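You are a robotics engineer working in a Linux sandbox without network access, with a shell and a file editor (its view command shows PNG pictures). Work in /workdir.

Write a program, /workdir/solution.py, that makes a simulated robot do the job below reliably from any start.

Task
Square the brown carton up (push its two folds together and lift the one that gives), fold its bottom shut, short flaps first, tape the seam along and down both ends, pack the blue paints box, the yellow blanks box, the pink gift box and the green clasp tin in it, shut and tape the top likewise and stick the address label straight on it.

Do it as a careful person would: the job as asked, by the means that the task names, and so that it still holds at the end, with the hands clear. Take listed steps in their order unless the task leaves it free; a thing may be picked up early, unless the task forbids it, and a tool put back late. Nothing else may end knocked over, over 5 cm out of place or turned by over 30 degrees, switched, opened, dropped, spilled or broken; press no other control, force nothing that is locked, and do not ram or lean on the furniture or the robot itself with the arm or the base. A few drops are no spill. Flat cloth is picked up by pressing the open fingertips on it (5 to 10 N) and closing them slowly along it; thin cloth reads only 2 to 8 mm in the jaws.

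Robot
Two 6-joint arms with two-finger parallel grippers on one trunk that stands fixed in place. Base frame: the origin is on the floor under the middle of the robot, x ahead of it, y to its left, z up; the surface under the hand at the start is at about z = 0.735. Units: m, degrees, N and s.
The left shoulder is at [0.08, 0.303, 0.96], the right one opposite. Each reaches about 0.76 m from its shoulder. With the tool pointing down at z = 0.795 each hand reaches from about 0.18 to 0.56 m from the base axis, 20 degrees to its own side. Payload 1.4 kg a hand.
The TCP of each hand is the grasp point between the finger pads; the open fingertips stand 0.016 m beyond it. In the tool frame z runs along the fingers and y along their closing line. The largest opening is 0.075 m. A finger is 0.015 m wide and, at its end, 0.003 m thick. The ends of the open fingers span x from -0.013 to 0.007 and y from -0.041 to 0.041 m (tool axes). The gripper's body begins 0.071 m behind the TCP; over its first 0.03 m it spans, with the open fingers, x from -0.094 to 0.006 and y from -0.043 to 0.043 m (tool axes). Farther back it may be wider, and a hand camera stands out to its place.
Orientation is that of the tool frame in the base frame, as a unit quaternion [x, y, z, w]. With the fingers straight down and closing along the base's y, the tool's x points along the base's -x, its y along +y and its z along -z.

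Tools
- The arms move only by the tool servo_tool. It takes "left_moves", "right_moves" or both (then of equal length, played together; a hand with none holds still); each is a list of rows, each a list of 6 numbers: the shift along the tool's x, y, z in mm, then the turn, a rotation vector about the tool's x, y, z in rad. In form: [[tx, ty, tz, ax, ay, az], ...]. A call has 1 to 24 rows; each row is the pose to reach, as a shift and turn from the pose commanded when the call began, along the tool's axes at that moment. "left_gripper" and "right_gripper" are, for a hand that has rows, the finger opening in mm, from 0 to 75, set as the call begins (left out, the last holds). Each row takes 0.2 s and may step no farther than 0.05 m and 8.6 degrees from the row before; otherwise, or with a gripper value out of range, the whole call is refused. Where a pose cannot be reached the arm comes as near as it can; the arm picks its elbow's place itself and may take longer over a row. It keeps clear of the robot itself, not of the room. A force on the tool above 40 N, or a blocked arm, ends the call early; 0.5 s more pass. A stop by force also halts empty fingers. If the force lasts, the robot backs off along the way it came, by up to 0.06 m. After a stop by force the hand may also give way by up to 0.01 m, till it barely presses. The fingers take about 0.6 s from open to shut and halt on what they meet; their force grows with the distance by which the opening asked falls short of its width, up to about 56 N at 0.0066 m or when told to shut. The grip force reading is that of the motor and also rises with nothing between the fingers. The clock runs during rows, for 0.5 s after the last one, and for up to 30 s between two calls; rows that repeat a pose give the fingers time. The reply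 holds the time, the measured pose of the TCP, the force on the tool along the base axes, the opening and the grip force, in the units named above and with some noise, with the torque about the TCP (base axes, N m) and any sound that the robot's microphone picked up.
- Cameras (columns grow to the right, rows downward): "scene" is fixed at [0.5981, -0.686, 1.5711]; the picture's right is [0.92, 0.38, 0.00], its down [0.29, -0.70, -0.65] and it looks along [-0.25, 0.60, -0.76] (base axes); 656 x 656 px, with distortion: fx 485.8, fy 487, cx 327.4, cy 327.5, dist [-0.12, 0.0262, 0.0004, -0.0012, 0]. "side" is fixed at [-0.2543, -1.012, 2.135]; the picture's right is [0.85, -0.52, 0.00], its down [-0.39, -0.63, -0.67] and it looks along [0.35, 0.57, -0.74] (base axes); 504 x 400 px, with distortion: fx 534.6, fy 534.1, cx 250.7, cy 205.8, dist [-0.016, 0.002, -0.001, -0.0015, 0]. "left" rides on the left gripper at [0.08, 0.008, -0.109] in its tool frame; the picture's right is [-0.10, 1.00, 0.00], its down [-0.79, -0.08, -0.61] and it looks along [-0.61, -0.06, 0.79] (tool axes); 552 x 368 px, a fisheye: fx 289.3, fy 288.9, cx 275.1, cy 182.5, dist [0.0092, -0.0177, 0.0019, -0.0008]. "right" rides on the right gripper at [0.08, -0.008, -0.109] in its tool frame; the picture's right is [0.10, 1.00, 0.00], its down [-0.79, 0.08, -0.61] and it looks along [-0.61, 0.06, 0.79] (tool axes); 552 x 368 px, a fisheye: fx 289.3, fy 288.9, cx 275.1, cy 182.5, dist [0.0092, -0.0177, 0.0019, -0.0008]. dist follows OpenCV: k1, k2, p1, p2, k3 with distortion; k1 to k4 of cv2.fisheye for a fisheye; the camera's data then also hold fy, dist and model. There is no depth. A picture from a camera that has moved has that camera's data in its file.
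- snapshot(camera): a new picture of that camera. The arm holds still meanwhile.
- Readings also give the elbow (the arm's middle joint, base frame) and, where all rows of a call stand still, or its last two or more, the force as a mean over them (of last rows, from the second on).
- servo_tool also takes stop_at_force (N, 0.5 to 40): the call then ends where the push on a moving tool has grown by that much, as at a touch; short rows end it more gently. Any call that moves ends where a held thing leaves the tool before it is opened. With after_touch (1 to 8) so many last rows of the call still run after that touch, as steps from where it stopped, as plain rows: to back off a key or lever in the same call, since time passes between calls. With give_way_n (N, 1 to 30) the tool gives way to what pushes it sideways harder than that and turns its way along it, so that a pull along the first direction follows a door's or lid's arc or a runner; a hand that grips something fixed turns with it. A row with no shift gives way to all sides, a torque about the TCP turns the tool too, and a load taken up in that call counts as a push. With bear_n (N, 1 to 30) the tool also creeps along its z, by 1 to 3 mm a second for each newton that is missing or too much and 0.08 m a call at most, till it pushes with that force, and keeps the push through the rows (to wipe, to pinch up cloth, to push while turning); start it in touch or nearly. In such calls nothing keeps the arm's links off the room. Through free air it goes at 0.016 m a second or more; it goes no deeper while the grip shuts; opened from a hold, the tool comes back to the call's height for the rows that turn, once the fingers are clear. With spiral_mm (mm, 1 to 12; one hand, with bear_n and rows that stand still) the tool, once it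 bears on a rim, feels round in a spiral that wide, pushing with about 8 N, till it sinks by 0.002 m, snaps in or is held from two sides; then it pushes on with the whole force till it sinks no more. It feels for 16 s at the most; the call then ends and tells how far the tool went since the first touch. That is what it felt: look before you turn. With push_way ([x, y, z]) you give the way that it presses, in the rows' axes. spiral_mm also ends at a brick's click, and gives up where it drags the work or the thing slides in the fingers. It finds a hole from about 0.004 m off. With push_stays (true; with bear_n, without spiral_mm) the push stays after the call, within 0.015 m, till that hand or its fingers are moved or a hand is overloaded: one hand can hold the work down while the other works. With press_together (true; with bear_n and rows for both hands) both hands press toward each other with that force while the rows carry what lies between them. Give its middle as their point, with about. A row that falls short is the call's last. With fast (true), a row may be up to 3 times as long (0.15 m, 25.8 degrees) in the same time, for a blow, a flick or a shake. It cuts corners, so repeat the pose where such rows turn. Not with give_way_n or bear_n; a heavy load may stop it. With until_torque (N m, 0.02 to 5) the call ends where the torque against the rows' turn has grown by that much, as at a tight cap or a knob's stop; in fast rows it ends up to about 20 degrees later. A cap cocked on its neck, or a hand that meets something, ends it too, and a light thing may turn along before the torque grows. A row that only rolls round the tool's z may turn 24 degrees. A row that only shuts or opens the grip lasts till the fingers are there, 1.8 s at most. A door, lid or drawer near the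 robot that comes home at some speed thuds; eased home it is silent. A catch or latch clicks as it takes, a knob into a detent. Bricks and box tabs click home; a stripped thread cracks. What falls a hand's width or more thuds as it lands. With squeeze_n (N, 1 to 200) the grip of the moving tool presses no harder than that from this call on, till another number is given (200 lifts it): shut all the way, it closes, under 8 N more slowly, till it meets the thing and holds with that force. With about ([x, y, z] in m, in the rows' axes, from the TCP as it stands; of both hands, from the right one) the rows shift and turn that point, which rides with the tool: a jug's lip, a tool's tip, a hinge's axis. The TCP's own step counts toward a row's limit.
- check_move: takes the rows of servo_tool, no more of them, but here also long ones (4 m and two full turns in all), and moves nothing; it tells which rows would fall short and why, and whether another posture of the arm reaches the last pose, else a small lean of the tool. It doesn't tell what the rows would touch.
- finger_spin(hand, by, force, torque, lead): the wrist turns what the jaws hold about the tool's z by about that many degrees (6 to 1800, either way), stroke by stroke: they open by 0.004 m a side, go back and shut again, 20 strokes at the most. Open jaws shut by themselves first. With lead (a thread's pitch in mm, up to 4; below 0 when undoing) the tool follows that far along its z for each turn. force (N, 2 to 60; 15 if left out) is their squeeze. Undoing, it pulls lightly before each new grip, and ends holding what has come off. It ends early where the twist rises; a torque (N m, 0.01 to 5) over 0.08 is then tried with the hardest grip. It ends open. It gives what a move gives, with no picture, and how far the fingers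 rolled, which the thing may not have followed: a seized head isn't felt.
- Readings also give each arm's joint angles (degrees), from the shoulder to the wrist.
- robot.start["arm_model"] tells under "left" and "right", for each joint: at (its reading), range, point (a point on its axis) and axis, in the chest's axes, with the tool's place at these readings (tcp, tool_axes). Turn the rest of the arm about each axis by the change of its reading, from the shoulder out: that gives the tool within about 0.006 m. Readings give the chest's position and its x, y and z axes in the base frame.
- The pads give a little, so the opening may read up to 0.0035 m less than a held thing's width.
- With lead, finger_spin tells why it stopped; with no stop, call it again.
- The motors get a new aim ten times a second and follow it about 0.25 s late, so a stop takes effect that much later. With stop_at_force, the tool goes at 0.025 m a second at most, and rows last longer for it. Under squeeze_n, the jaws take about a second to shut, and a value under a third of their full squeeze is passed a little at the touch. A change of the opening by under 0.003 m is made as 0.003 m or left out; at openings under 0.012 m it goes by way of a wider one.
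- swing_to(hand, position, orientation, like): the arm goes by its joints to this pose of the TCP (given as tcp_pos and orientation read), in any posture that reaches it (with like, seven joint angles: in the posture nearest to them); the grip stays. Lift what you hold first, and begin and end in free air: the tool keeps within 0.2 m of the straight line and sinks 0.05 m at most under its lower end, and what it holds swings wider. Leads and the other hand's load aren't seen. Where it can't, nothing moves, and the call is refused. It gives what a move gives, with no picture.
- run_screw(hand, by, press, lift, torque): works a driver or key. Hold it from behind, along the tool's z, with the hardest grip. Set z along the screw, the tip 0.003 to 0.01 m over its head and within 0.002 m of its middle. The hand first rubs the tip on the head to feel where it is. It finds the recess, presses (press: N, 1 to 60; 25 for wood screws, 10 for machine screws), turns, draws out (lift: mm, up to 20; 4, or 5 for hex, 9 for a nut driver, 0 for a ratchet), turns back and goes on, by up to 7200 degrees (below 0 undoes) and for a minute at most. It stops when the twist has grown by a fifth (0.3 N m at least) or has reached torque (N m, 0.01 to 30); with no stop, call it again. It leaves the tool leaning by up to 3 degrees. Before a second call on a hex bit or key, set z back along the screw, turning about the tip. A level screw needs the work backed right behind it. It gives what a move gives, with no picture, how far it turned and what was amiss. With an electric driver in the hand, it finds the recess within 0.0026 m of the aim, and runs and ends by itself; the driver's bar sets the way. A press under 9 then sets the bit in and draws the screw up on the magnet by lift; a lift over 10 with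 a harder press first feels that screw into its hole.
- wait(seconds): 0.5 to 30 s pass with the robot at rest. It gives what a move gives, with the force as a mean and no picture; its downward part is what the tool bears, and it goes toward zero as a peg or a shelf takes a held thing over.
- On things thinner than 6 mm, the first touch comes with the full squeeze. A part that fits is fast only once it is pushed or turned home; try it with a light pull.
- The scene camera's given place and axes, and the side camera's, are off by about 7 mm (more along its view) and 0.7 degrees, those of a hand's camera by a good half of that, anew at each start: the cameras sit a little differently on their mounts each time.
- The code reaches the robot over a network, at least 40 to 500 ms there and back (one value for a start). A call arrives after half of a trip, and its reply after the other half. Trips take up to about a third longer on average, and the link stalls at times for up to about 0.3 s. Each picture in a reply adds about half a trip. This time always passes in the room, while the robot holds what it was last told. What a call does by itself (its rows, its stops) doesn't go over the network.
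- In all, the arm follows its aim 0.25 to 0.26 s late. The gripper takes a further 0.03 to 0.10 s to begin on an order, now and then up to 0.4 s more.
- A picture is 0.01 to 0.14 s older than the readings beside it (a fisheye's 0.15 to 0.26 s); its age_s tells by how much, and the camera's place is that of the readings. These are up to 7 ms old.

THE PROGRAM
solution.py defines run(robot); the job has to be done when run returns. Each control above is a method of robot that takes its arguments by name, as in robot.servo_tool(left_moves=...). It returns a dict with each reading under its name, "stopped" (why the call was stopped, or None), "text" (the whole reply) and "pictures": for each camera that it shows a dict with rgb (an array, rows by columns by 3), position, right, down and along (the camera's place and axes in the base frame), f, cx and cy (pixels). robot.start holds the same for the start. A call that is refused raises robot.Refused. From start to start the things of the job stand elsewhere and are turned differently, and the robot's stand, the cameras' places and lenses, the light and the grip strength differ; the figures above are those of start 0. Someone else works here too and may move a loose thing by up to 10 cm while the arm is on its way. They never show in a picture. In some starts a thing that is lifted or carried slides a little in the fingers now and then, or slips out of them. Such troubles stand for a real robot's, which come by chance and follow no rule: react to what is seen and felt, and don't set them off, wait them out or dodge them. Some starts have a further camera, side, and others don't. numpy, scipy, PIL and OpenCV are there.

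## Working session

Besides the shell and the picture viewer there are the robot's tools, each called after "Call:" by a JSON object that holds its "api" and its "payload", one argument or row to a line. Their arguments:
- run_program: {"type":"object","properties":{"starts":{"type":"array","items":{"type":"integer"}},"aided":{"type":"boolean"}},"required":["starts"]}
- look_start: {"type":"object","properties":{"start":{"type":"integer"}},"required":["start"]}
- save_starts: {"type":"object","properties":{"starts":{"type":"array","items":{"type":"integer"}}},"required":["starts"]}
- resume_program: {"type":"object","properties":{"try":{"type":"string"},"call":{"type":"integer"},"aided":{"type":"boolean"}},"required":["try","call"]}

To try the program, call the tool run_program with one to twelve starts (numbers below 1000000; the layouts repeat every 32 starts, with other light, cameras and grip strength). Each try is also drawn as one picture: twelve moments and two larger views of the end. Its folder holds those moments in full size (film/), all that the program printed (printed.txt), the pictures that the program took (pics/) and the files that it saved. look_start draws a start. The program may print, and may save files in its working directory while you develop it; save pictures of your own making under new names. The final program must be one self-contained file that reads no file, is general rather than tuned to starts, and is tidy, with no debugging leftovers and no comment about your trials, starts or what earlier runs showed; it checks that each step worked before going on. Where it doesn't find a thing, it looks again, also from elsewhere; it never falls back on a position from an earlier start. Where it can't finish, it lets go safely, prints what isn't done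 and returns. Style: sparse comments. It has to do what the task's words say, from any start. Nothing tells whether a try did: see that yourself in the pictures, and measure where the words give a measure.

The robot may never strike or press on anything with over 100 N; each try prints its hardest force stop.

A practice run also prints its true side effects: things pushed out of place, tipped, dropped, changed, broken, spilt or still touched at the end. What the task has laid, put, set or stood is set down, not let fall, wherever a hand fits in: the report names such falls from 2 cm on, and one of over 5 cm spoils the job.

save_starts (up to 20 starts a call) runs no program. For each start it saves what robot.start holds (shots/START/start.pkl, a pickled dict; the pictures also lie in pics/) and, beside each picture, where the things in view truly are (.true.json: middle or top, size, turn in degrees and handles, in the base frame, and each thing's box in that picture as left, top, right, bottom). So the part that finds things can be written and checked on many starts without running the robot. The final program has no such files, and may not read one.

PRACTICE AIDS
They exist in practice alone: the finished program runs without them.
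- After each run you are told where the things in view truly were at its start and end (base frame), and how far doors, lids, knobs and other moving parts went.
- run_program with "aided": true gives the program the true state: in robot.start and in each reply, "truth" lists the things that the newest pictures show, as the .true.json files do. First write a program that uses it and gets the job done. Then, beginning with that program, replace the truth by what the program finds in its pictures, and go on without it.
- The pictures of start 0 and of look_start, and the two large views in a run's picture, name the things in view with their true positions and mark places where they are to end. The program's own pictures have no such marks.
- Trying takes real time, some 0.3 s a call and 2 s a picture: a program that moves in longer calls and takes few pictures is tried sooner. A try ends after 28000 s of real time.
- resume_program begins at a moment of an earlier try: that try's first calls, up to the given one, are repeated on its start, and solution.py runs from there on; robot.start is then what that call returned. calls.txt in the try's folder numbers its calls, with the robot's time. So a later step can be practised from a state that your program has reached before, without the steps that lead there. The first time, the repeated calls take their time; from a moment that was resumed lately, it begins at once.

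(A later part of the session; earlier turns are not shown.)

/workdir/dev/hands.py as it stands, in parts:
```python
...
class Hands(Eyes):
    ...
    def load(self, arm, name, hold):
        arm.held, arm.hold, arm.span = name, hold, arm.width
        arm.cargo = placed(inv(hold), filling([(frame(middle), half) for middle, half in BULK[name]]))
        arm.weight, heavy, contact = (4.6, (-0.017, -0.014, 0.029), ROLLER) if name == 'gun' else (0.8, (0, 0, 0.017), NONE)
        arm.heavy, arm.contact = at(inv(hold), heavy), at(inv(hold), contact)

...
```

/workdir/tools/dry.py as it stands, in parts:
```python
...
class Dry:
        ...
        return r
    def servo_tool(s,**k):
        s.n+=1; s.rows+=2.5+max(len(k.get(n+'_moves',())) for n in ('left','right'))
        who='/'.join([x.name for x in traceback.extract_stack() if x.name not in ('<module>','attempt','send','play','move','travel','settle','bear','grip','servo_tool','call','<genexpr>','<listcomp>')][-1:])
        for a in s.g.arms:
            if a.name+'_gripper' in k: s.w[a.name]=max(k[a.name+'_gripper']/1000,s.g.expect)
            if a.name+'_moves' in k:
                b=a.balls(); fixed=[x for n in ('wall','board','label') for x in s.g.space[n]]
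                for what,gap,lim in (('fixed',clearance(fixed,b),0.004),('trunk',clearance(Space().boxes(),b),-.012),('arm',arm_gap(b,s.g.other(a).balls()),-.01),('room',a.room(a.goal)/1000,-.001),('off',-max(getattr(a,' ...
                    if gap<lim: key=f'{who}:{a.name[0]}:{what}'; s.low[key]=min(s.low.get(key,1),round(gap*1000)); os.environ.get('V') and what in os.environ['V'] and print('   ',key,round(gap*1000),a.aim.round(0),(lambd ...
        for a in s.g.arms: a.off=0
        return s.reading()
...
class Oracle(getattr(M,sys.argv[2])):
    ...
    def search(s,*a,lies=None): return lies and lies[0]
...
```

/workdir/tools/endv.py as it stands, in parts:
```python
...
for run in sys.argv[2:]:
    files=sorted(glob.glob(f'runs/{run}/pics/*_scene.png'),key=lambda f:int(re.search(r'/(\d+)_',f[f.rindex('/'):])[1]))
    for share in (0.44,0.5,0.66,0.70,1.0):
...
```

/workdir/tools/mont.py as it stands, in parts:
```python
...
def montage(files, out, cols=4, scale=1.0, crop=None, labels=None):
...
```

View /tmp/z.png

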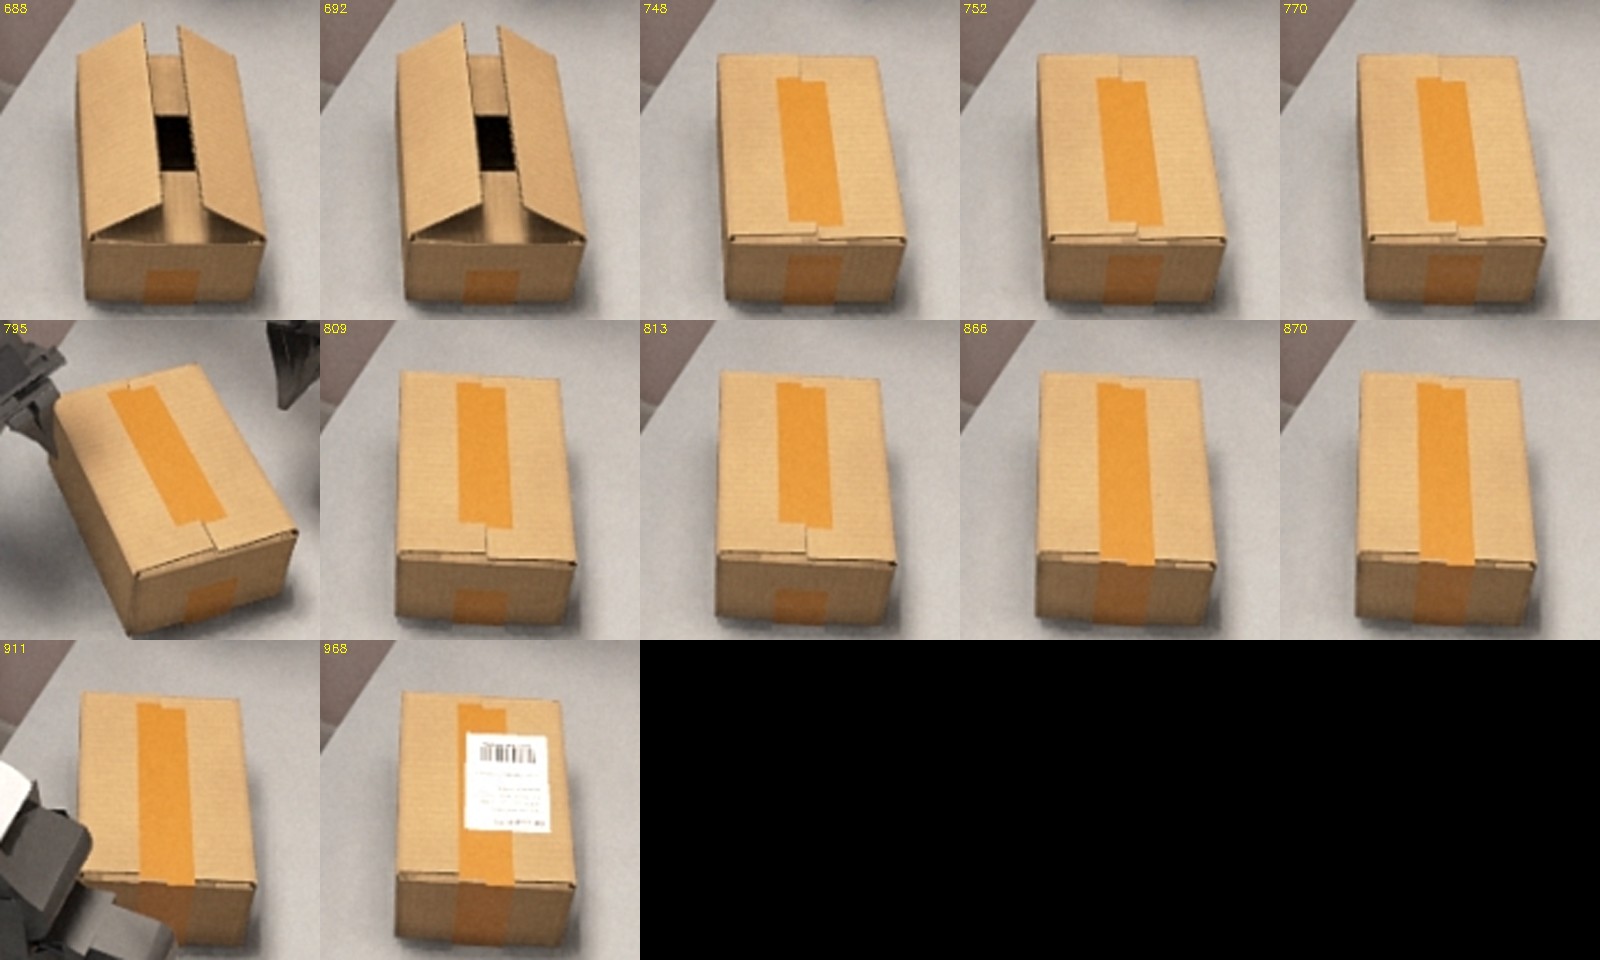

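```bash
cd /workdir; sed -n 170,377p dev/seal.py
```

```text
        flat = shifted(pose(90), (arm.touch - at(pose(90), arm.contact)) * (1, 1, 0))
        self.move({arm: up(flat, max(0, arm.touch[2] - at(flat, arm.contact)[2] - 0.015)), other: other.goal}, rows=2,
                  push={arm: -12 * UP, other: -brace * UP})
        self.tell('flat', arm, other)  #dbg
        return arm.touch[2] - at(flat, arm.contact)[2]

    def press_far(self, B, angle):
        """Press the half folded far flap down with one finger, while the right hand holds the near one."""
        L, R = self.arms
        L.contact = TIP + (0, 0.025, 0)
        self.move({L: on_far(B, 30), R: R.goal}, swing=5, push={L: NONE, R: -12 * UP}, jaws={L: 0.05})
        B = self.see_carton((90, 90, 90, max(28, angle - 5)), 4, shift=0.025, least=0.45, busy=True)
        if self.fold(L, hinge(B, -90), lambda angle: on_far(B, angle), 30, 3, 12) > 0.007:
            # The flap's edge may be resting on the right hand's fingertips.
            self.move({L: L.goal, R: shifted(R.goal, 0.012 * B[:3, 1])}, rows=4, push={L: -11 * UP - B[:3, 1], R: 3.5 * B[:3, 1] - 11 * UP})
            self.move({L: L.goal, R: shifted(R.goal, R.lag * (1, 1, 0))}, rows=2, push={L: -11 * UP, R: -12 * UP})
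            self.tell('room', L, R)  #dbg
        L.contact = TIP
        return B

    def shut_long(self, packed):
        """Fold the long flaps down, the near one against the pinched far one, and leave the left hand holding the seam."""
        L, R = self.arms
        B = self.see_carton(loose=6)
        near, far = np.clip(self.upper[2:], -15, 52)
        pinning = R.within(B @ tip((-0.065, 0.02, 0.042), down(0, 45)))
        self.travel({L: L.within(round_far(B, far) @ frame((0, 0, -0.065))), R: R.within(up(pinning, 0.075)) if packed else on_near(B, near, 0.025)},
                    {L: 0.05 if far < 25 else 0.03, R: 0 if packed else 0.07})
        self.settle(L, R)
        self.move({L: round_far(B, far), R: pinning if packed else R.goal}, step=0.012, push={R: -3 * UP * packed})
        self.grip(L, 0, rows=3)
        self.tell('pinch', L, R)  #dbg
        if not 0.0012 < L.width < 0.006:
            raise Failure('the far flap is not pinched')
        if packed:
            self.twist_far(B, far, -3 * UP)
            self.move({R: [R.within(up(pinning, 0.033 * s) @ frame((0, 0, -0.07 * s))) for s in (0.5, 1)]}, push={R: NONE})
            self.place_carton(B, (90, 90, near, 38), self.lower)
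            self.travel({R: on_near(B, near, 0.025)}, {R: 0.07})
        self.move({R: on_near(B, near)}, step=0.008)
        if abs(self.fold(R, hinge(B, 90), lambda angle: on_near(B, angle), near, 4 if near < 20 else 2, 1.5)) > 0.016:
            raise Failure('a long flap does not go down')
        if not packed:
            self.twist_far(B, far, -UP)
        B = self.press_far(B, far)
        self.move({L: on_seam(B, 55)}, rows=3, push={L: -10 * UP}, jaws={L: SEAM_SPAN})
        self.move({L: L.goal, R: R.goal}, rows=3, push={L: -13 * UP, R: NONE})
        self.move({R: shifted(R.goal, (-0.02, -0.1, 0.06))})

    def hold_seam(self):
        """Press the long flaps down, one under each finger of the left hand, once their creases are broken."""
        L, T = self.L, on_seam(self.box)
        self.travel({L: up(T, 0.06)}, {L: 0.066})
        self.move({L: up(T, 0.018)}, step=0.008, push={L: -2 * UP})
        self.move({L: T}, rows=5, jaws={L: SEAM_SPAN}, push={L: -9 * UP})

    def lay_strip(self, stop):
        """Roll tape up the right end and along the seam to x = stop, and cut it; the left hand holds the carton until the roller nears it."""
        (L, R), B = self.arms, self.box
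        X, wall, held = B[:3, 0], -END - ROLLER_RADIUS, L.goal

        def roll(x, z, tilt=112, along=0.0, lift=0.0, **options):
            goals, push = {R: gun_at(B, x, z, tilt) @ R.hold}, {R: along * X + lift * UP}
            if L.push.any():
                goals[L], push[L] = held, -along * X - 16 * UP
            self.heard = ''
            self.move(goals, push=push, **options)
            self.tell_gun(B, (x, z, tilt, along, lift))  #dbg
            return at(inv(B), R.touch) - TOP * UP

        self.travel({R: gun_at(B, wall - 0.04, 0.02, 115) @ R.hold})
        roll(wall - 0.03, -0.045)
        for depth in (0, 0.008, 0.016, 0.024, 0.032):
            off = roll(wall + depth, -0.045, along=1, step=0.008, rows=2)[0] - wall
            if R.pressing @ X > 1.3:
                break
        else:
            raise Failure('the roller does not meet the carton')
        lever = np.cross(R.pose[:3, 2], R.touch - R.pose[:3, 3]) @ X
        self.load(R, 'gun', R.hold @ frame(R=rz(np.degrees(off / lever))))
        roll(wall - 0.006, -0.056, rows=2)
        roll(wall, -0.052, along=2, rows=2)
        roll(wall, -0.046, along=5.5, lift=0.5, rows=3)
        roll(wall, -0.012, along=5.5, lift=0.5, step=0.007)
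        if 'rip' not in self.heard:
            roll(wall - 0.03, -0.012)
            raise Failure('the tape does not take hold')
        for z in (0.002, 0.008, 0.015, 0.023, 0.032):
            if roll(wall + 0.002, z, along=3.5, lift=0.5, step=0.005)[0] > wall + 0.011:
                break
        else:
            raise Failure('the roller does not get over the edge')
        x = max(at(inv(B), R.touch)[0], -0.1)
        roll(x, ROLLER_RADIUS, along=0.5, lift=-2, step=0.008)
        roll(x + 0.005, ROLLER_RADIUS, along=0.5, lift=-5.5, rows=2)
        roll(-0.02, ROLLER_RADIUS, 100, 0.5, -5.5, step=0.009)
        laid = 'rip' in self.heard
        if stop > -0.02:
            self.bear({L: NONE}, rows=3)
            self.move({L: L.within(shifted(L.goal, 0.09 * X + 0.04 * UP))})
            self.stand_aside(at(B, TOP * UP)[None], [L])
            roll(stop, ROLLER_RADIUS, 90, 0.5, -5.5, step=0.009)
        roll(stop + 0.003, ROLLER_RADIUS, 115, lift=-3)
        roll(stop + 0.003, ROLLER_RADIUS, 126, lift=-3)
        roll(stop - 0.02, 0.09, 110)
        if not laid:
            raise Failure('the tape does not run')

    def tell_gun(self, B, what):  #dbg
        say(self.robot.n, 'roll', vec(*what) * (1000, 1000, 1, 1, 1), 'at', ((at(inv(B), self.R.touch) - TOP * UP) * 1000).round(0), 'P', (self.R.pressing @ B[:3, :3]).round(1), self.heard, self.robot.gun(self.R, B))  #dbg

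    def tape_end(self, stop, packed=False):
        """Lay one strip from the right end, after shutting the long flaps if they stand open."""
        self.park_gun()
        shut = self.see_flaps()
        self.set_straight(SEAM, 1.6)
        if min(self.upper[2:]) < 38:
            self.shut_long(packed)
        else:
            self.hold_seam()
        self.move({self.L: on_seam(self.box)}, rows=3, push={self.L: -16 * UP})
        self.tell('hold', self.L)  #dbg
        self.place_carton(self.box, SHUT, self.lower)
        if abs(self.L.lag[2]) > 0.012 or not (shut or self.held_shut()):
            raise Failure('the long flaps are not shut')
        self.see_carton(shift=0.02, least=0.45)
        self.spot = self.park
        self.take(self.R, 'gun', FOR_TAPING)
        self.checkpoint('gun')  #dbg
        self.lay_strip(stop)
        self.park_gun()
        if self.L.push.any():
            self.bear({self.L: NONE})
            self.move({self.L: up(self.L.goal, 0.04)})
        if not self.see_flaps():
            raise Failure('the tape does not hold the flaps')
        if not self.taped(stop):
            raise Failure('the tape does not cover the seam')
        self.rub_down([self.box @ frame((x, 0, TOP)) for x in (-0.082, -0.092, -0.102)], 0.026)

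    def taped(self, stop):
        """Whether the fixed cameras show tape over the seam as far as x = stop, and down the right end if that faces them."""
        pics, across = self.overview(), (-0.058, 0.058, -0.006, 0.006)
        seam, end = grid(np.linspace(-0.098, stop, 12), across, TOP), grid(TOP - vec(0.015, 0.022, 0.029), across, -END)[..., ::-1]
        for P, outward, least in ((at(self.box, seam), UP, 0.05), (at(self.box, end), -self.box[:3, 0], 0.015)):
            verdicts = []
            for pic in pics:
                sight = pic.T[:3, 3] - P[0, 0]
                shown = pic.shows(P.reshape(-1, 3)).reshape(-1, 4).all(1) & (unit(sight) @ outward > 0.25)
                depth = np.linalg.norm(sample(pic.chroma, pic.pixel(P)), axis=2)[shown]
                gain = depth[:, 2:].min(1) - depth[:, :2].min(1)
                say('  tape', (gain * 100).round())  #dbg
                verdicts += [np.mean(gain > least) > 0.6] if len(gain) > 2 else []
            if verdicts and not any(verdicts):
                return False
        return True

    def rub_down(self, spots, width):
        """Press the right hand's fingertips on these spots, one after another."""
        R = self.R
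        poses = [R.within(spot @ tip(NONE, down(0, 35))) for spot in spots]
        if apart(R.goal, poses[0])[0] > 0.1:
            self.travel({R: R.within(up(poses[0], 0.04))}, {R: width})
        for T in poses:
            self.move({R: [up(T, 0.012), T]}, step=0.012, jaws={R: width})
            self.bear({R: -6 * UP})
            self.move({R: up(T, 0.012)}, rows=2, push={R: NONE})
        self.move({R: R.within(up(R.goal, 0.03))})

    def flap_fits(self, pics, shift, reaches=(9, 6, 4, 3, 2.5)):
        """The standing carton with each long flap as it was or sprung back; in the last fit they are folded farthest."""
        shape, fits = carton_shape(lambda x: planar(x, self.box[2, 3]), self.lower), []
        for near, far in itertools.product(*[(45, 90) if angle > SPRUNG else (0, 45) for angle in self.upper[2:]]):
            x = np.r_[self.box[:2, 3], heading(self.box[:3, 0]), self.shear, self.upper[:2], near, far]
            x = seek(pics, shape, x, shift, np.arange(-3, 4) * shift * 100)
            for k in (6, 7):
                angles = (90,) if x[k] == 90 else x[k] + np.arange(-20, 21, 8)
                x = max((np.r_[x[:k], angle, x[k + 1:]] for angle in angles), key=lambda x: likeness(pics, shape, x))
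            fits.append(Fit(pics, shape, x, (0.03, 0.03, 10, 2, 5, 5, 5, 5), reaches))
        say('  flaps', *['%d,%d:%.2f/%d' % (*f.x[6:], f.support, f.count) for f in fits])  #dbg
        return fits

    def see_flaps(self):
        """Find the standing carton and tell whether its long flaps stay shut."""
        self.stand_aside(filling(self.space['carton'])[:, :3], self.arms)
        x = max(self.flap_fits(self.overview(), 0.06), key=lambda fit: fit.support + (fit.count - np.abs(fit.x[4:] - self.upper).sum()) / 2000).x
        self.place_carton(planar(x, self.box[2, 3]), x[4:], self.lower)
        self.see_carton(loose=5)
        shut = min(self.upper[2:]) > SPRUNG
        if shut:
            self.place_carton(self.box, SHUT, self.lower)
        return shut

    def held_shut(self):
        """Whether the hands' cameras show both long flaps lying flat."""
        supports = sum(vec(*(fit.support for fit in self.flap_fits([self.look(arm.name)], 0.03, (14, 9, 6, 4, 3, 2.5)))) for arm in self.arms)
        return supports[-1] > supports.max() - 0.18

    def seal(self, packed):
        """Shut the flaps that are uppermost and tape them with two strips that overlap, one from each end."""
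        self.attempt(self.shut_short, 112 if packed else 172, tries=4)
        self.checkpoint('short')  #dbg
        self.attempt(self.tape_end, 0.055, packed, tries=7)
        self.checkpoint('strip')  #dbg
        self.attempt(self.set_straight, SEAM - 180)
        self.place_carton(self.box @ frame(R=rz(180)), SHUT, self.lower)
        self.checkpoint('round')  #dbg
        self.attempt(self.tape_end, -0.02, tries=7)
```

```bash
cd /workdir; cat > tools/zoomseq.py <<'EOF'
import glob,re,cv2,json,numpy as np,sys
sys.path.insert(0,'tools'); from mont import montage
num=lambda f:int(re.search(r'/(\d+)_',f[f.rindex('/'):])[1])
ims=[];labs=[]
for spec in sys.argv[2:]:
    run,cam,ns=spec.split(':')
    files=sorted(glob.glob(f'runs/{run}/pics/*_{cam}.png'),key=num)
    for f in [f for f in files if num(f) in map(int,ns.split(','))]:
        d=json.load(open(f[:-4]+'.json')) if glob.glob(f[:-4]+'.json') else json.load(open(files[0][:-4]+'.json'))
        p=np.array([0.43,0,0.84])-d['position']; z=p@d['along']; fx=d.get('f',d.get('fx'))
        u,v=d['cx']+fx*(p@d['right'])/z,d['cy']+fx*(p@d['down'])/z; r=int(fx*0.15/z)
        im=cv2.copyMakeBorder(cv2.imread(f),200,200,200,200,cv2.BORDER_CONSTANT)
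        ims.append(cv2.resize(im[int(v)+200-r:int(v)+200+r,int(u)+200-r:int(u)+200+r],(320,320),interpolation=cv2.INTER_CUBIC)); labs.append(run[-3:]+' '+f.split('/')[-1][:-4])
montage(ims,sys.argv[1],5,1.0,None,labs)
EOF
for s in 352 353 354 360 362 364; do echo $s; ls runs/112_start$s/pics/*_scene.png | xargs -n1 basename | sed 's/_scene.png//' | sort -n | awk '$1>250' | tr '\n' ' '; echo; done; sed -n 665,735p runs/112_start354/calls.txt | tr '\n' ';' | sed 's/servo_tool/s/g'
```

```text
352
263 278 325 327 329 343 355 367 378 381 383 385 391 436 438 440 456 470 484 486 488 501 515 531 543 558 570 585 598 613 625 628 630 643 646 648 650 652 673 687 730 732 734 748 760 773 784 787 789 791 793 799 841 843 845 879 881 894 937 939 
353
270 286 331 333 335 349 353 365 377 387 390 392 394 396 402 447 449 451 467 480 494 496 498 510 512 525 541 554 570 585 591 595 607 623 636 650 662 664 677 680 682 684 686 688 708 722 769 771 773 787 791 803 816 827 830 832 834 836 842 903 905 907 913 955 957 959 996 999 1001 1013 1056 1058 
354
255 303 305 307 321 333 345 356 359 361 363 369 416 418 420 436 450 464 466 468 481 495 506 521 533 548 559 576 588 590 604 607 609 611 613 635 649 688 690 692 700 748 750 752 766 770 782 795 806 809 811 813 819 866 868 870 909 911 924 968 970 
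360
261 264 266 268 270 292 307 354 356 358 372 384 398 410 413 415 417 423 469 471 473 489 503 517 519 521 527 531 554 565 579 590 606 619 635 648 663 675 677 690 693 695 697 699 720 735 783 785 787 801 813 827 837 840 842 844 850 895 897 899 935 937 950 992 994 
362
289 291 293 307 319 332 342 345 347 349 355 398 400 402 418 432 445 447 449 460 475 486 502 514 526 528 541 556 571 582 597 609 612 614 627 630 632 634 636 638 660 674 717 719 721 735 747 759 770 773 775 777 783 826 828 830 836 874 876 878 884 927 929 931 966 968 980 1024 1026 
364
253 268 316 318 320 334 346 358 369 372 374 376 382 429 431 433 449 463 476 478 480 491 507 521 534 549 574 585 600 611 626 638 641 643 656 659 661 663 665 685 699 745 747 749 763 767 779 791 804 807 809 811 817 860 862 864 899 901 915 958 960 
665 1051.6 s snapshot;666 1051.8 s snapshot;667 1056.2 s s;668 1060.5 s s;669 1061.3 s s;670 1062.3 s s;671 1062.4 s snapshot;672 1063.8 s s;673 1064.7 s s;674 1065.7 s s;675 1067.1 s s;676 1068.2 s s;677 1069.8 s s;678 1072.2 s s;679 1075.6 s s;680 1078.8 s s;681 1080.7 s s;682 1082.8 s s;683 1084.4 s s;684 1086.1 s s;685 1087.9 s s;686 1090.1 s s;687 1092.0 s s;688 1093.6 s s;689 1095.5 s s;690 1097.5 s s;691 1099.1 s s;692 1102.8 s s;693 1104.0 s s;694 1105.5 s s;695 1108.9 s s;696 1112.7 s s;697 1115.0 s s;698 1116.6 s s;699 1119.0 s s;700 1123.4 s s;701 1127.7 s s;702 1128.9 s s;703 1129.7 s s;704 1131.5 s s;705 1132.3 s s;706 1133.1 s s;707 1134.5 s s;708 1135.8 s s;709 1135.9 s snapshot;710 1140.3 s s;711 1144.5 s s;712 1144.6 s snapshot;713 1144.9 s snapshot;714 1145.8 s snapshot;715 1146.1 s snapshot;716 1146.4 s snapshot;717 1146.6 s snapshot;718 1152.1 s s;719 1157.3 s s;720 1158.8 s s;721 1159.8 s s;722 1160.8 s s;723 1161.8 s s;724 1162.9 s s;725 1163.9 s s;726 1165.0 s s;727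 1166.0 s s;728 1167.2 s s;729 1168.0 s s;730 1168.2 s snapshot;731 1168.4 s snapshot;732 1172.4 s s;733 1176.2 s s;734 1176.3 s snapshot;735 1176.6 s snapshot;
```

```bash
cd /workdir; python3 tools/zoomseq.py /tmp/z.png 112_start352:scene:329,343,734,748,845 112_start362:scene:293,307,721,735,830 112_start354:scene:307,321,420,752,766 112_start364:scene:320,334,749,763,864
```

```text
(no output)
```

View /tmp/z.png

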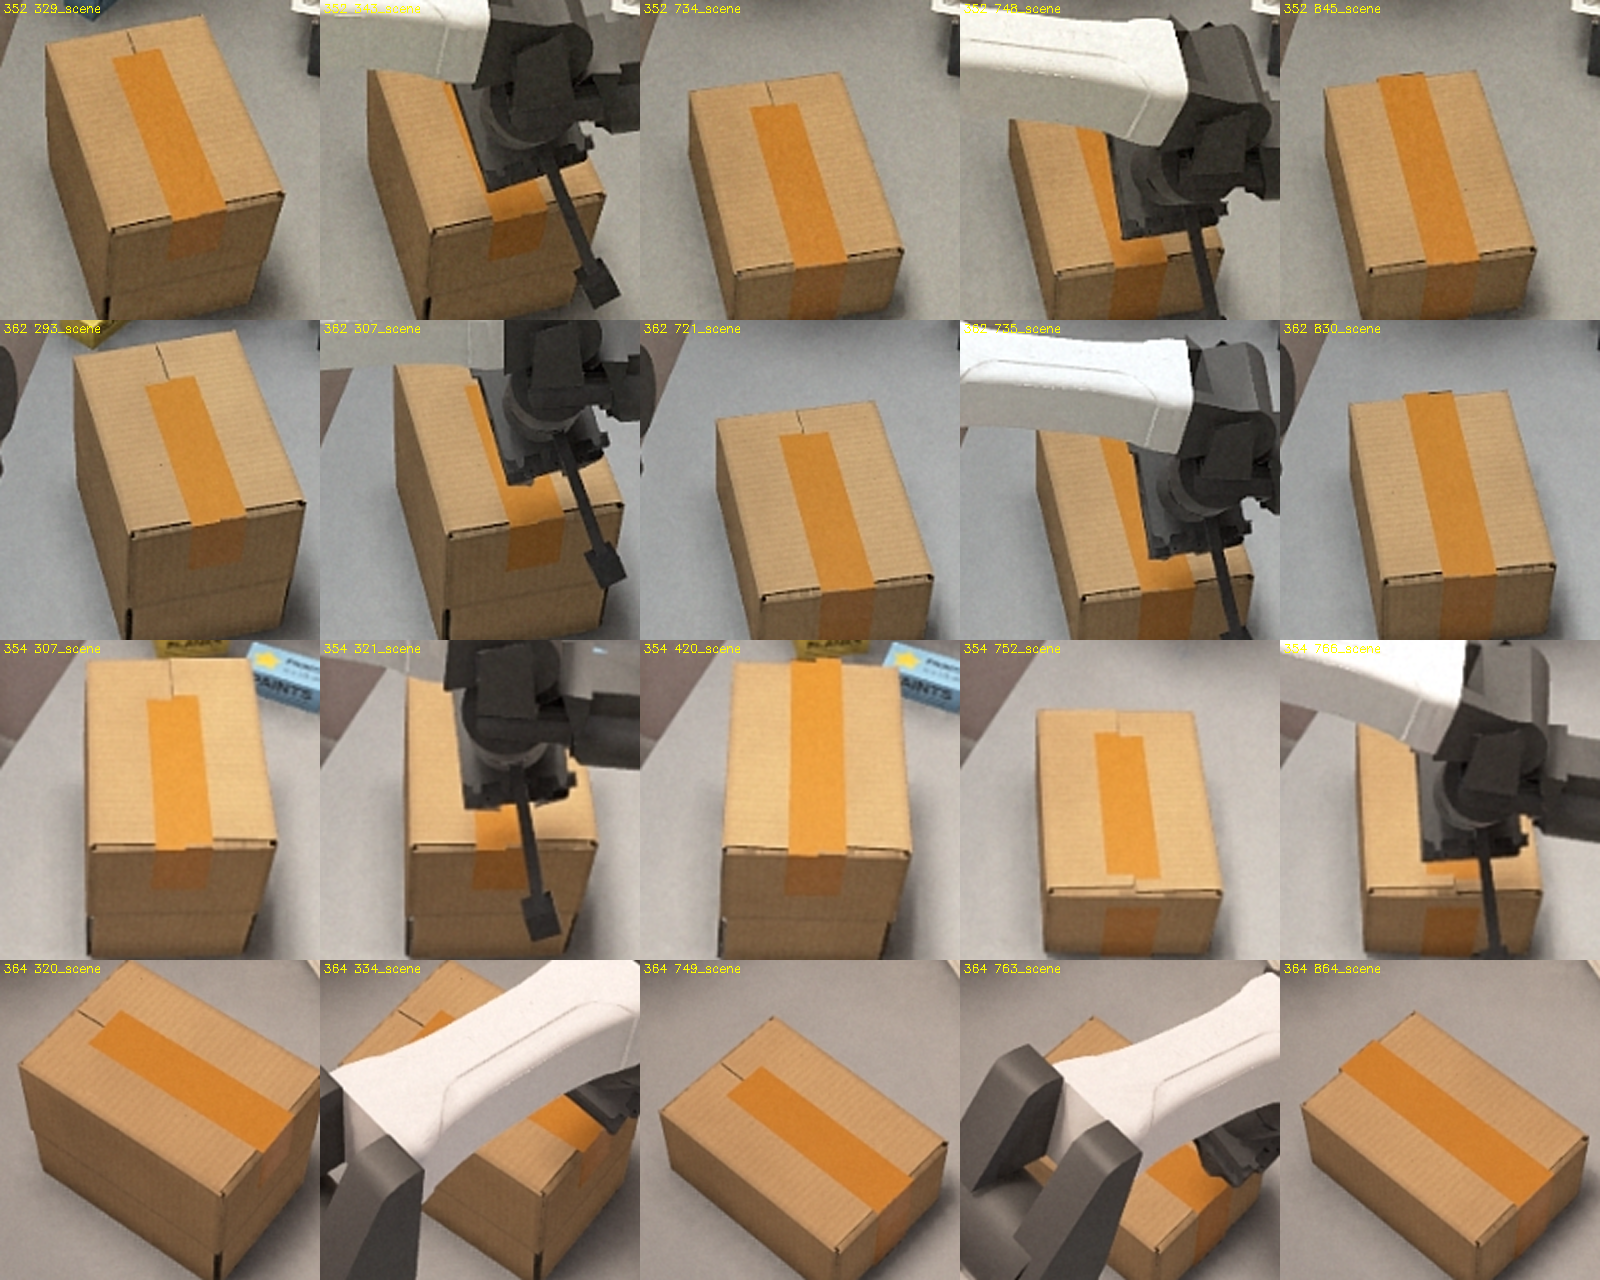

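```bash
cd /workdir; cat tools/snap.py; sed -n 1,75p dev/see.py; grep -n "def look\b\|def look(" -A22 dev/eyes.py; grep -n "def overview" -A12 dev/eyes.py; grep -n "def carton_shape" -A25 dev/things.py
```

```text
"""offline: a Job whose look() replays a saved picture"""
import sys,os,glob; sys.path.insert(0,'/workdir/dev'); os.makedirs('/tmp/dry',exist_ok=True); os.chdir('/tmp/dry')
from vt import *
from work import *
import harness
def load(run,n):
    f=glob.glob(f'/workdir/runs/{run}/snaps/{n:04d}_*.pkl')[0]; d,T,blind,cast,truth=pickle.load(open(f,'rb'))
    d=dict(d,rgb=cv2.imread(f[:-3]+'png')[:,:,::-1]); p=Picture(d,T,blind.astype(float),cast); p.truth=truth; return p
class Mute:
    n=0
    def __getattr__(s,k): return lambda *a,**b:''
def job(run,ck,pic=None):
    g=pickle.load(open(f'/workdir/runs/{run}/ck/{ck}.pkl','rb')); g.robot=Mute(); g.stand_aside=lambda *a:None
    if pic is not None: g.look=lambda name:pic
    return g
harness._log=sys.stdout
from rig import *
import copy

# Hue, its tolerance and the saturations at which a tint begins to count and counts fully, against the table's grey.
TINTS = {'card': (58, 13, 0.18, 0.31), 'tape': (62, 12, 0.48, 0.66), 'roll': (58, 16, 0.07, 0.2), 'red': (11, 13, 0.12, 0.3), 'pink': (-14, 13, 0.08, 0.2),
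         'yellow': (81, 9, 0.2, 0.4), 'green': (140, 15, 0.23, 0.36), 'blue': (212, 25, 0.06, 0.14)}


def ramp(x, low, high):
    return np.clip((x - low) / (high - low), 0, 1)


def units(v):
    return v / (np.linalg.norm(v, axis=-1, keepdims=True) + 1e-12)


def grid(xs, ys, z=0.0):
    return np.stack(np.broadcast_arrays(np.asarray(xs)[:, None], np.asarray(ys)[None], z), -1).astype(float)


def sample(image, uv):
    places = np.asarray(uv, np.float32).reshape(-1, 2)
    padded = np.resize(places, (len(places) // 1000 + 1, 1000, 2))
    values = cv2.remap(image, padded, None, cv2.INTER_LINEAR, borderMode=cv2.BORDER_REPLICATE)
    return values.reshape(-1, *image.shape[2:])[:len(places)].reshape(uv.shape[:-1] + image.shape[2:])


def behind(eye, P, balls):
    """Which of the points these spheres hide from the eye."""
    centres, hidden = balls[:, :3] - eye, [np.zeros(0, bool)]
    for first in range(0, len(P), 4000):
        rays = P[first:first + 4000] - eye
        along = units(rays) @ centres.T
        reached = np.clip(along, 0, np.linalg.norm(rays, axis=1, keepdims=True))
        hidden.append(((centres ** 2).sum(1) + reached * (reached - 2 * along) < balls[:, 3] ** 2).any(1))
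    return np.concatenate(hidden)


class Picture(View):
    """A view with its colours told against the table's, and the spheres of the robot that may hide things in it."""

    def __init__(self, data, T, blind, cast=None):
        super().__init__(data)
        self.T, self.blind, self.maps = T, blind, {}
        smooth = cv2.GaussianBlur(self.rgb.astype(np.float32), (0, 0), 0.7) + 4
        chroma, grey = -np.diff(np.log(smooth), axis=2), smooth.mean(2)
        table = grid(np.linspace(0.3, 0.75, 40), np.linspace(-0.55, 0.5, 80), TABLE).reshape(-1, 3)
        uv = self.pixel(table[self.shows(table)])
        tints, greys = sample(chroma, uv), sample(grey, uv)
        self.cast = vec(0.03, 0.03) if cast is None else cast
        for radius in (0.16, 0.08, 0.05, 0.035, 0.035) if cast is None else (0.035,):
            plain = (np.abs(tints - self.cast).max(1) < radius) & (greys > 70)
            if cast is None and plain.any():
                self.cast = np.median(tints[plain], 0)
        self.grey = grey / (np.median(greys[plain]) if plain.sum() > 20 else 160)
        self.chroma = chroma - self.cast.astype(np.float32)
        self.colour = np.dstack([grey, -2 * np.diff(smooth, axis=2)])

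    def tint(self, name):
        if name not in self.maps:
            a, b = self.chroma[..., 0], self.chroma[..., 1]
            strength = np.hypot(a, b)
            if name in TINTS:
                hue, off, low, high = TINTS[name]
                match = ramp(np.abs(wrap(np.degrees(np.arctan2(b, a)) - hue)), off + 4, off - 4) * ramp(strength, low, high)
                match *= ramp(self.grey, 0.15, 0.3)
            else:
                low, high = {'white': (0.7, 1.35), 'dark': (0.7, 0.5), 'table': (0.4, 0.6)}[name]
                match = ramp(self.grey, low, high) * ramp(strength, *{'table': (0.1, 0.05)}.get(name, (0.35, 0.2)))
            self.maps[name] = match.astype(np.float32)
        return self.maps[name]

    def shows(self, P):
        eye, uv = self.T[:3, 3], self.pixel(P)
        framed = (units(P - eye) @ self.T[:3, 2] > 0.3) & (uv > 3).all(1) & (uv < (self.w - 4, self.h - 4)).all(1)
50:    def look(self, name):
51-        data = self.call('snapshot', camera=name)['pictures'][name]
52-        own = next((arm for arm in self.arms if arm.name == name), None)
53-        blind = [self.bulk(arm, arm.link(arm.motor, arm.way)) for arm in self.arms if arm is not own] + [TRUNK]
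54-        if own:
55-            blind.append(placed(own.pose, np.vstack([hand_balls(own.width)[:30], own.cargo])) + (0, 0, 0, 0.002))
56-            T = own.pose @ self.mounts[own] @ twist(own.error[19:] * MM_DEG)
57-        else:
58-            T = self.fixed[name] @ twist(self.askew[name] * MM_DEG)
59-        pic = Picture(data, T, np.vstack(blind), self.casts.get(name))
60-        self.casts[name] = pic.cast
61-        self.robot.saw(name, pic)  #dbg
62-        return pic
63-
64-    def overview(self):
65-        """A picture from each of the fixed cameras that are known to agree."""
66-        return [self.look(name) for name in self.watching]
67-
68-    def stand_aside(self, points, arms):
69-        """Draw these arms back to where they hide least of the points from the fixed cameras."""
70-        goals = {}
71-        for arm in arms:
72-            def cost(q):
64:    def overview(self):
65-        """A picture from each of the fixed cameras that are known to agree."""
66-        return [self.look(name) for name in self.watching]
67-
68-    def stand_aside(self, points, arms):
69-        """Draw these arms back to where they hide least of the points from the fixed cameras."""
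70-        goals = {}
71-        for arm in arms:
72-            def cost(q):
73-                balls = self.bulk(arm, q)
74-                hidden = sum(behind(T[:3, 3], points, balls).mean() * share for T, share in zip(self.fixed.values(), (1, 0.4)))
75-                return hidden + 3e-4 * abs(q[0] - arm.aim[0]) + 0.002 * q[1] + 10 * (self.space.ruler()(balls[:-9]) < 0.01)
76-
38:def carton_shape(pose, lower):
39-    """The carton by x, y, yaw, shear and the angles of its upper flaps; pose gives its frame from them."""
40-    return Shape([('card', face) for face in carton_faces(0, OPEN, lower)], lambda x: at(pose(x), carton_faces(x[3], x[4:], lower)))
41-
42-
43-def carton_bulk(B, upper, lower):
44-    boxes = [(B, (0.112, 0.077, 0.053))]
45-    for k, face in enumerate(at(B, carton_faces(0, upper, lower))):
46-        if k % 3:
47-            along, out = face[1] - face[0], face[3] - face[0]
48-            R = np.column_stack([unit(along), unit(out), unit(np.cross(along, out))])
49-            boxes.append((frame(face.mean(0), R), (np.linalg.norm(along) / 2, FLAP / 2, CARD / 2)))
50-    return boxes
51-
52-
53-def tube(x):
54-    """The frame of the carton that lies where the flat one lay and has been raised to a shear."""
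55-    middle = rx(-x[3]) @ vec(0, 0, HALF_SHORT) + (0, HALF_SHORT, CARD / 2)
56-    return planar(x) @ frame(middle, np.array([(0, 0, 1), (1, 0, 0), (0, 1, 0)]))
57-
58-
59-def goods_faces(tint):
60-    long, wide, high = GOODS[tint]
61-    return prism(tint, circle(0, 0, long / 2) if long == wide else oblong(-long / 2, long / 2, -wide / 2, wide / 2), 0, high)
62-
63-
```

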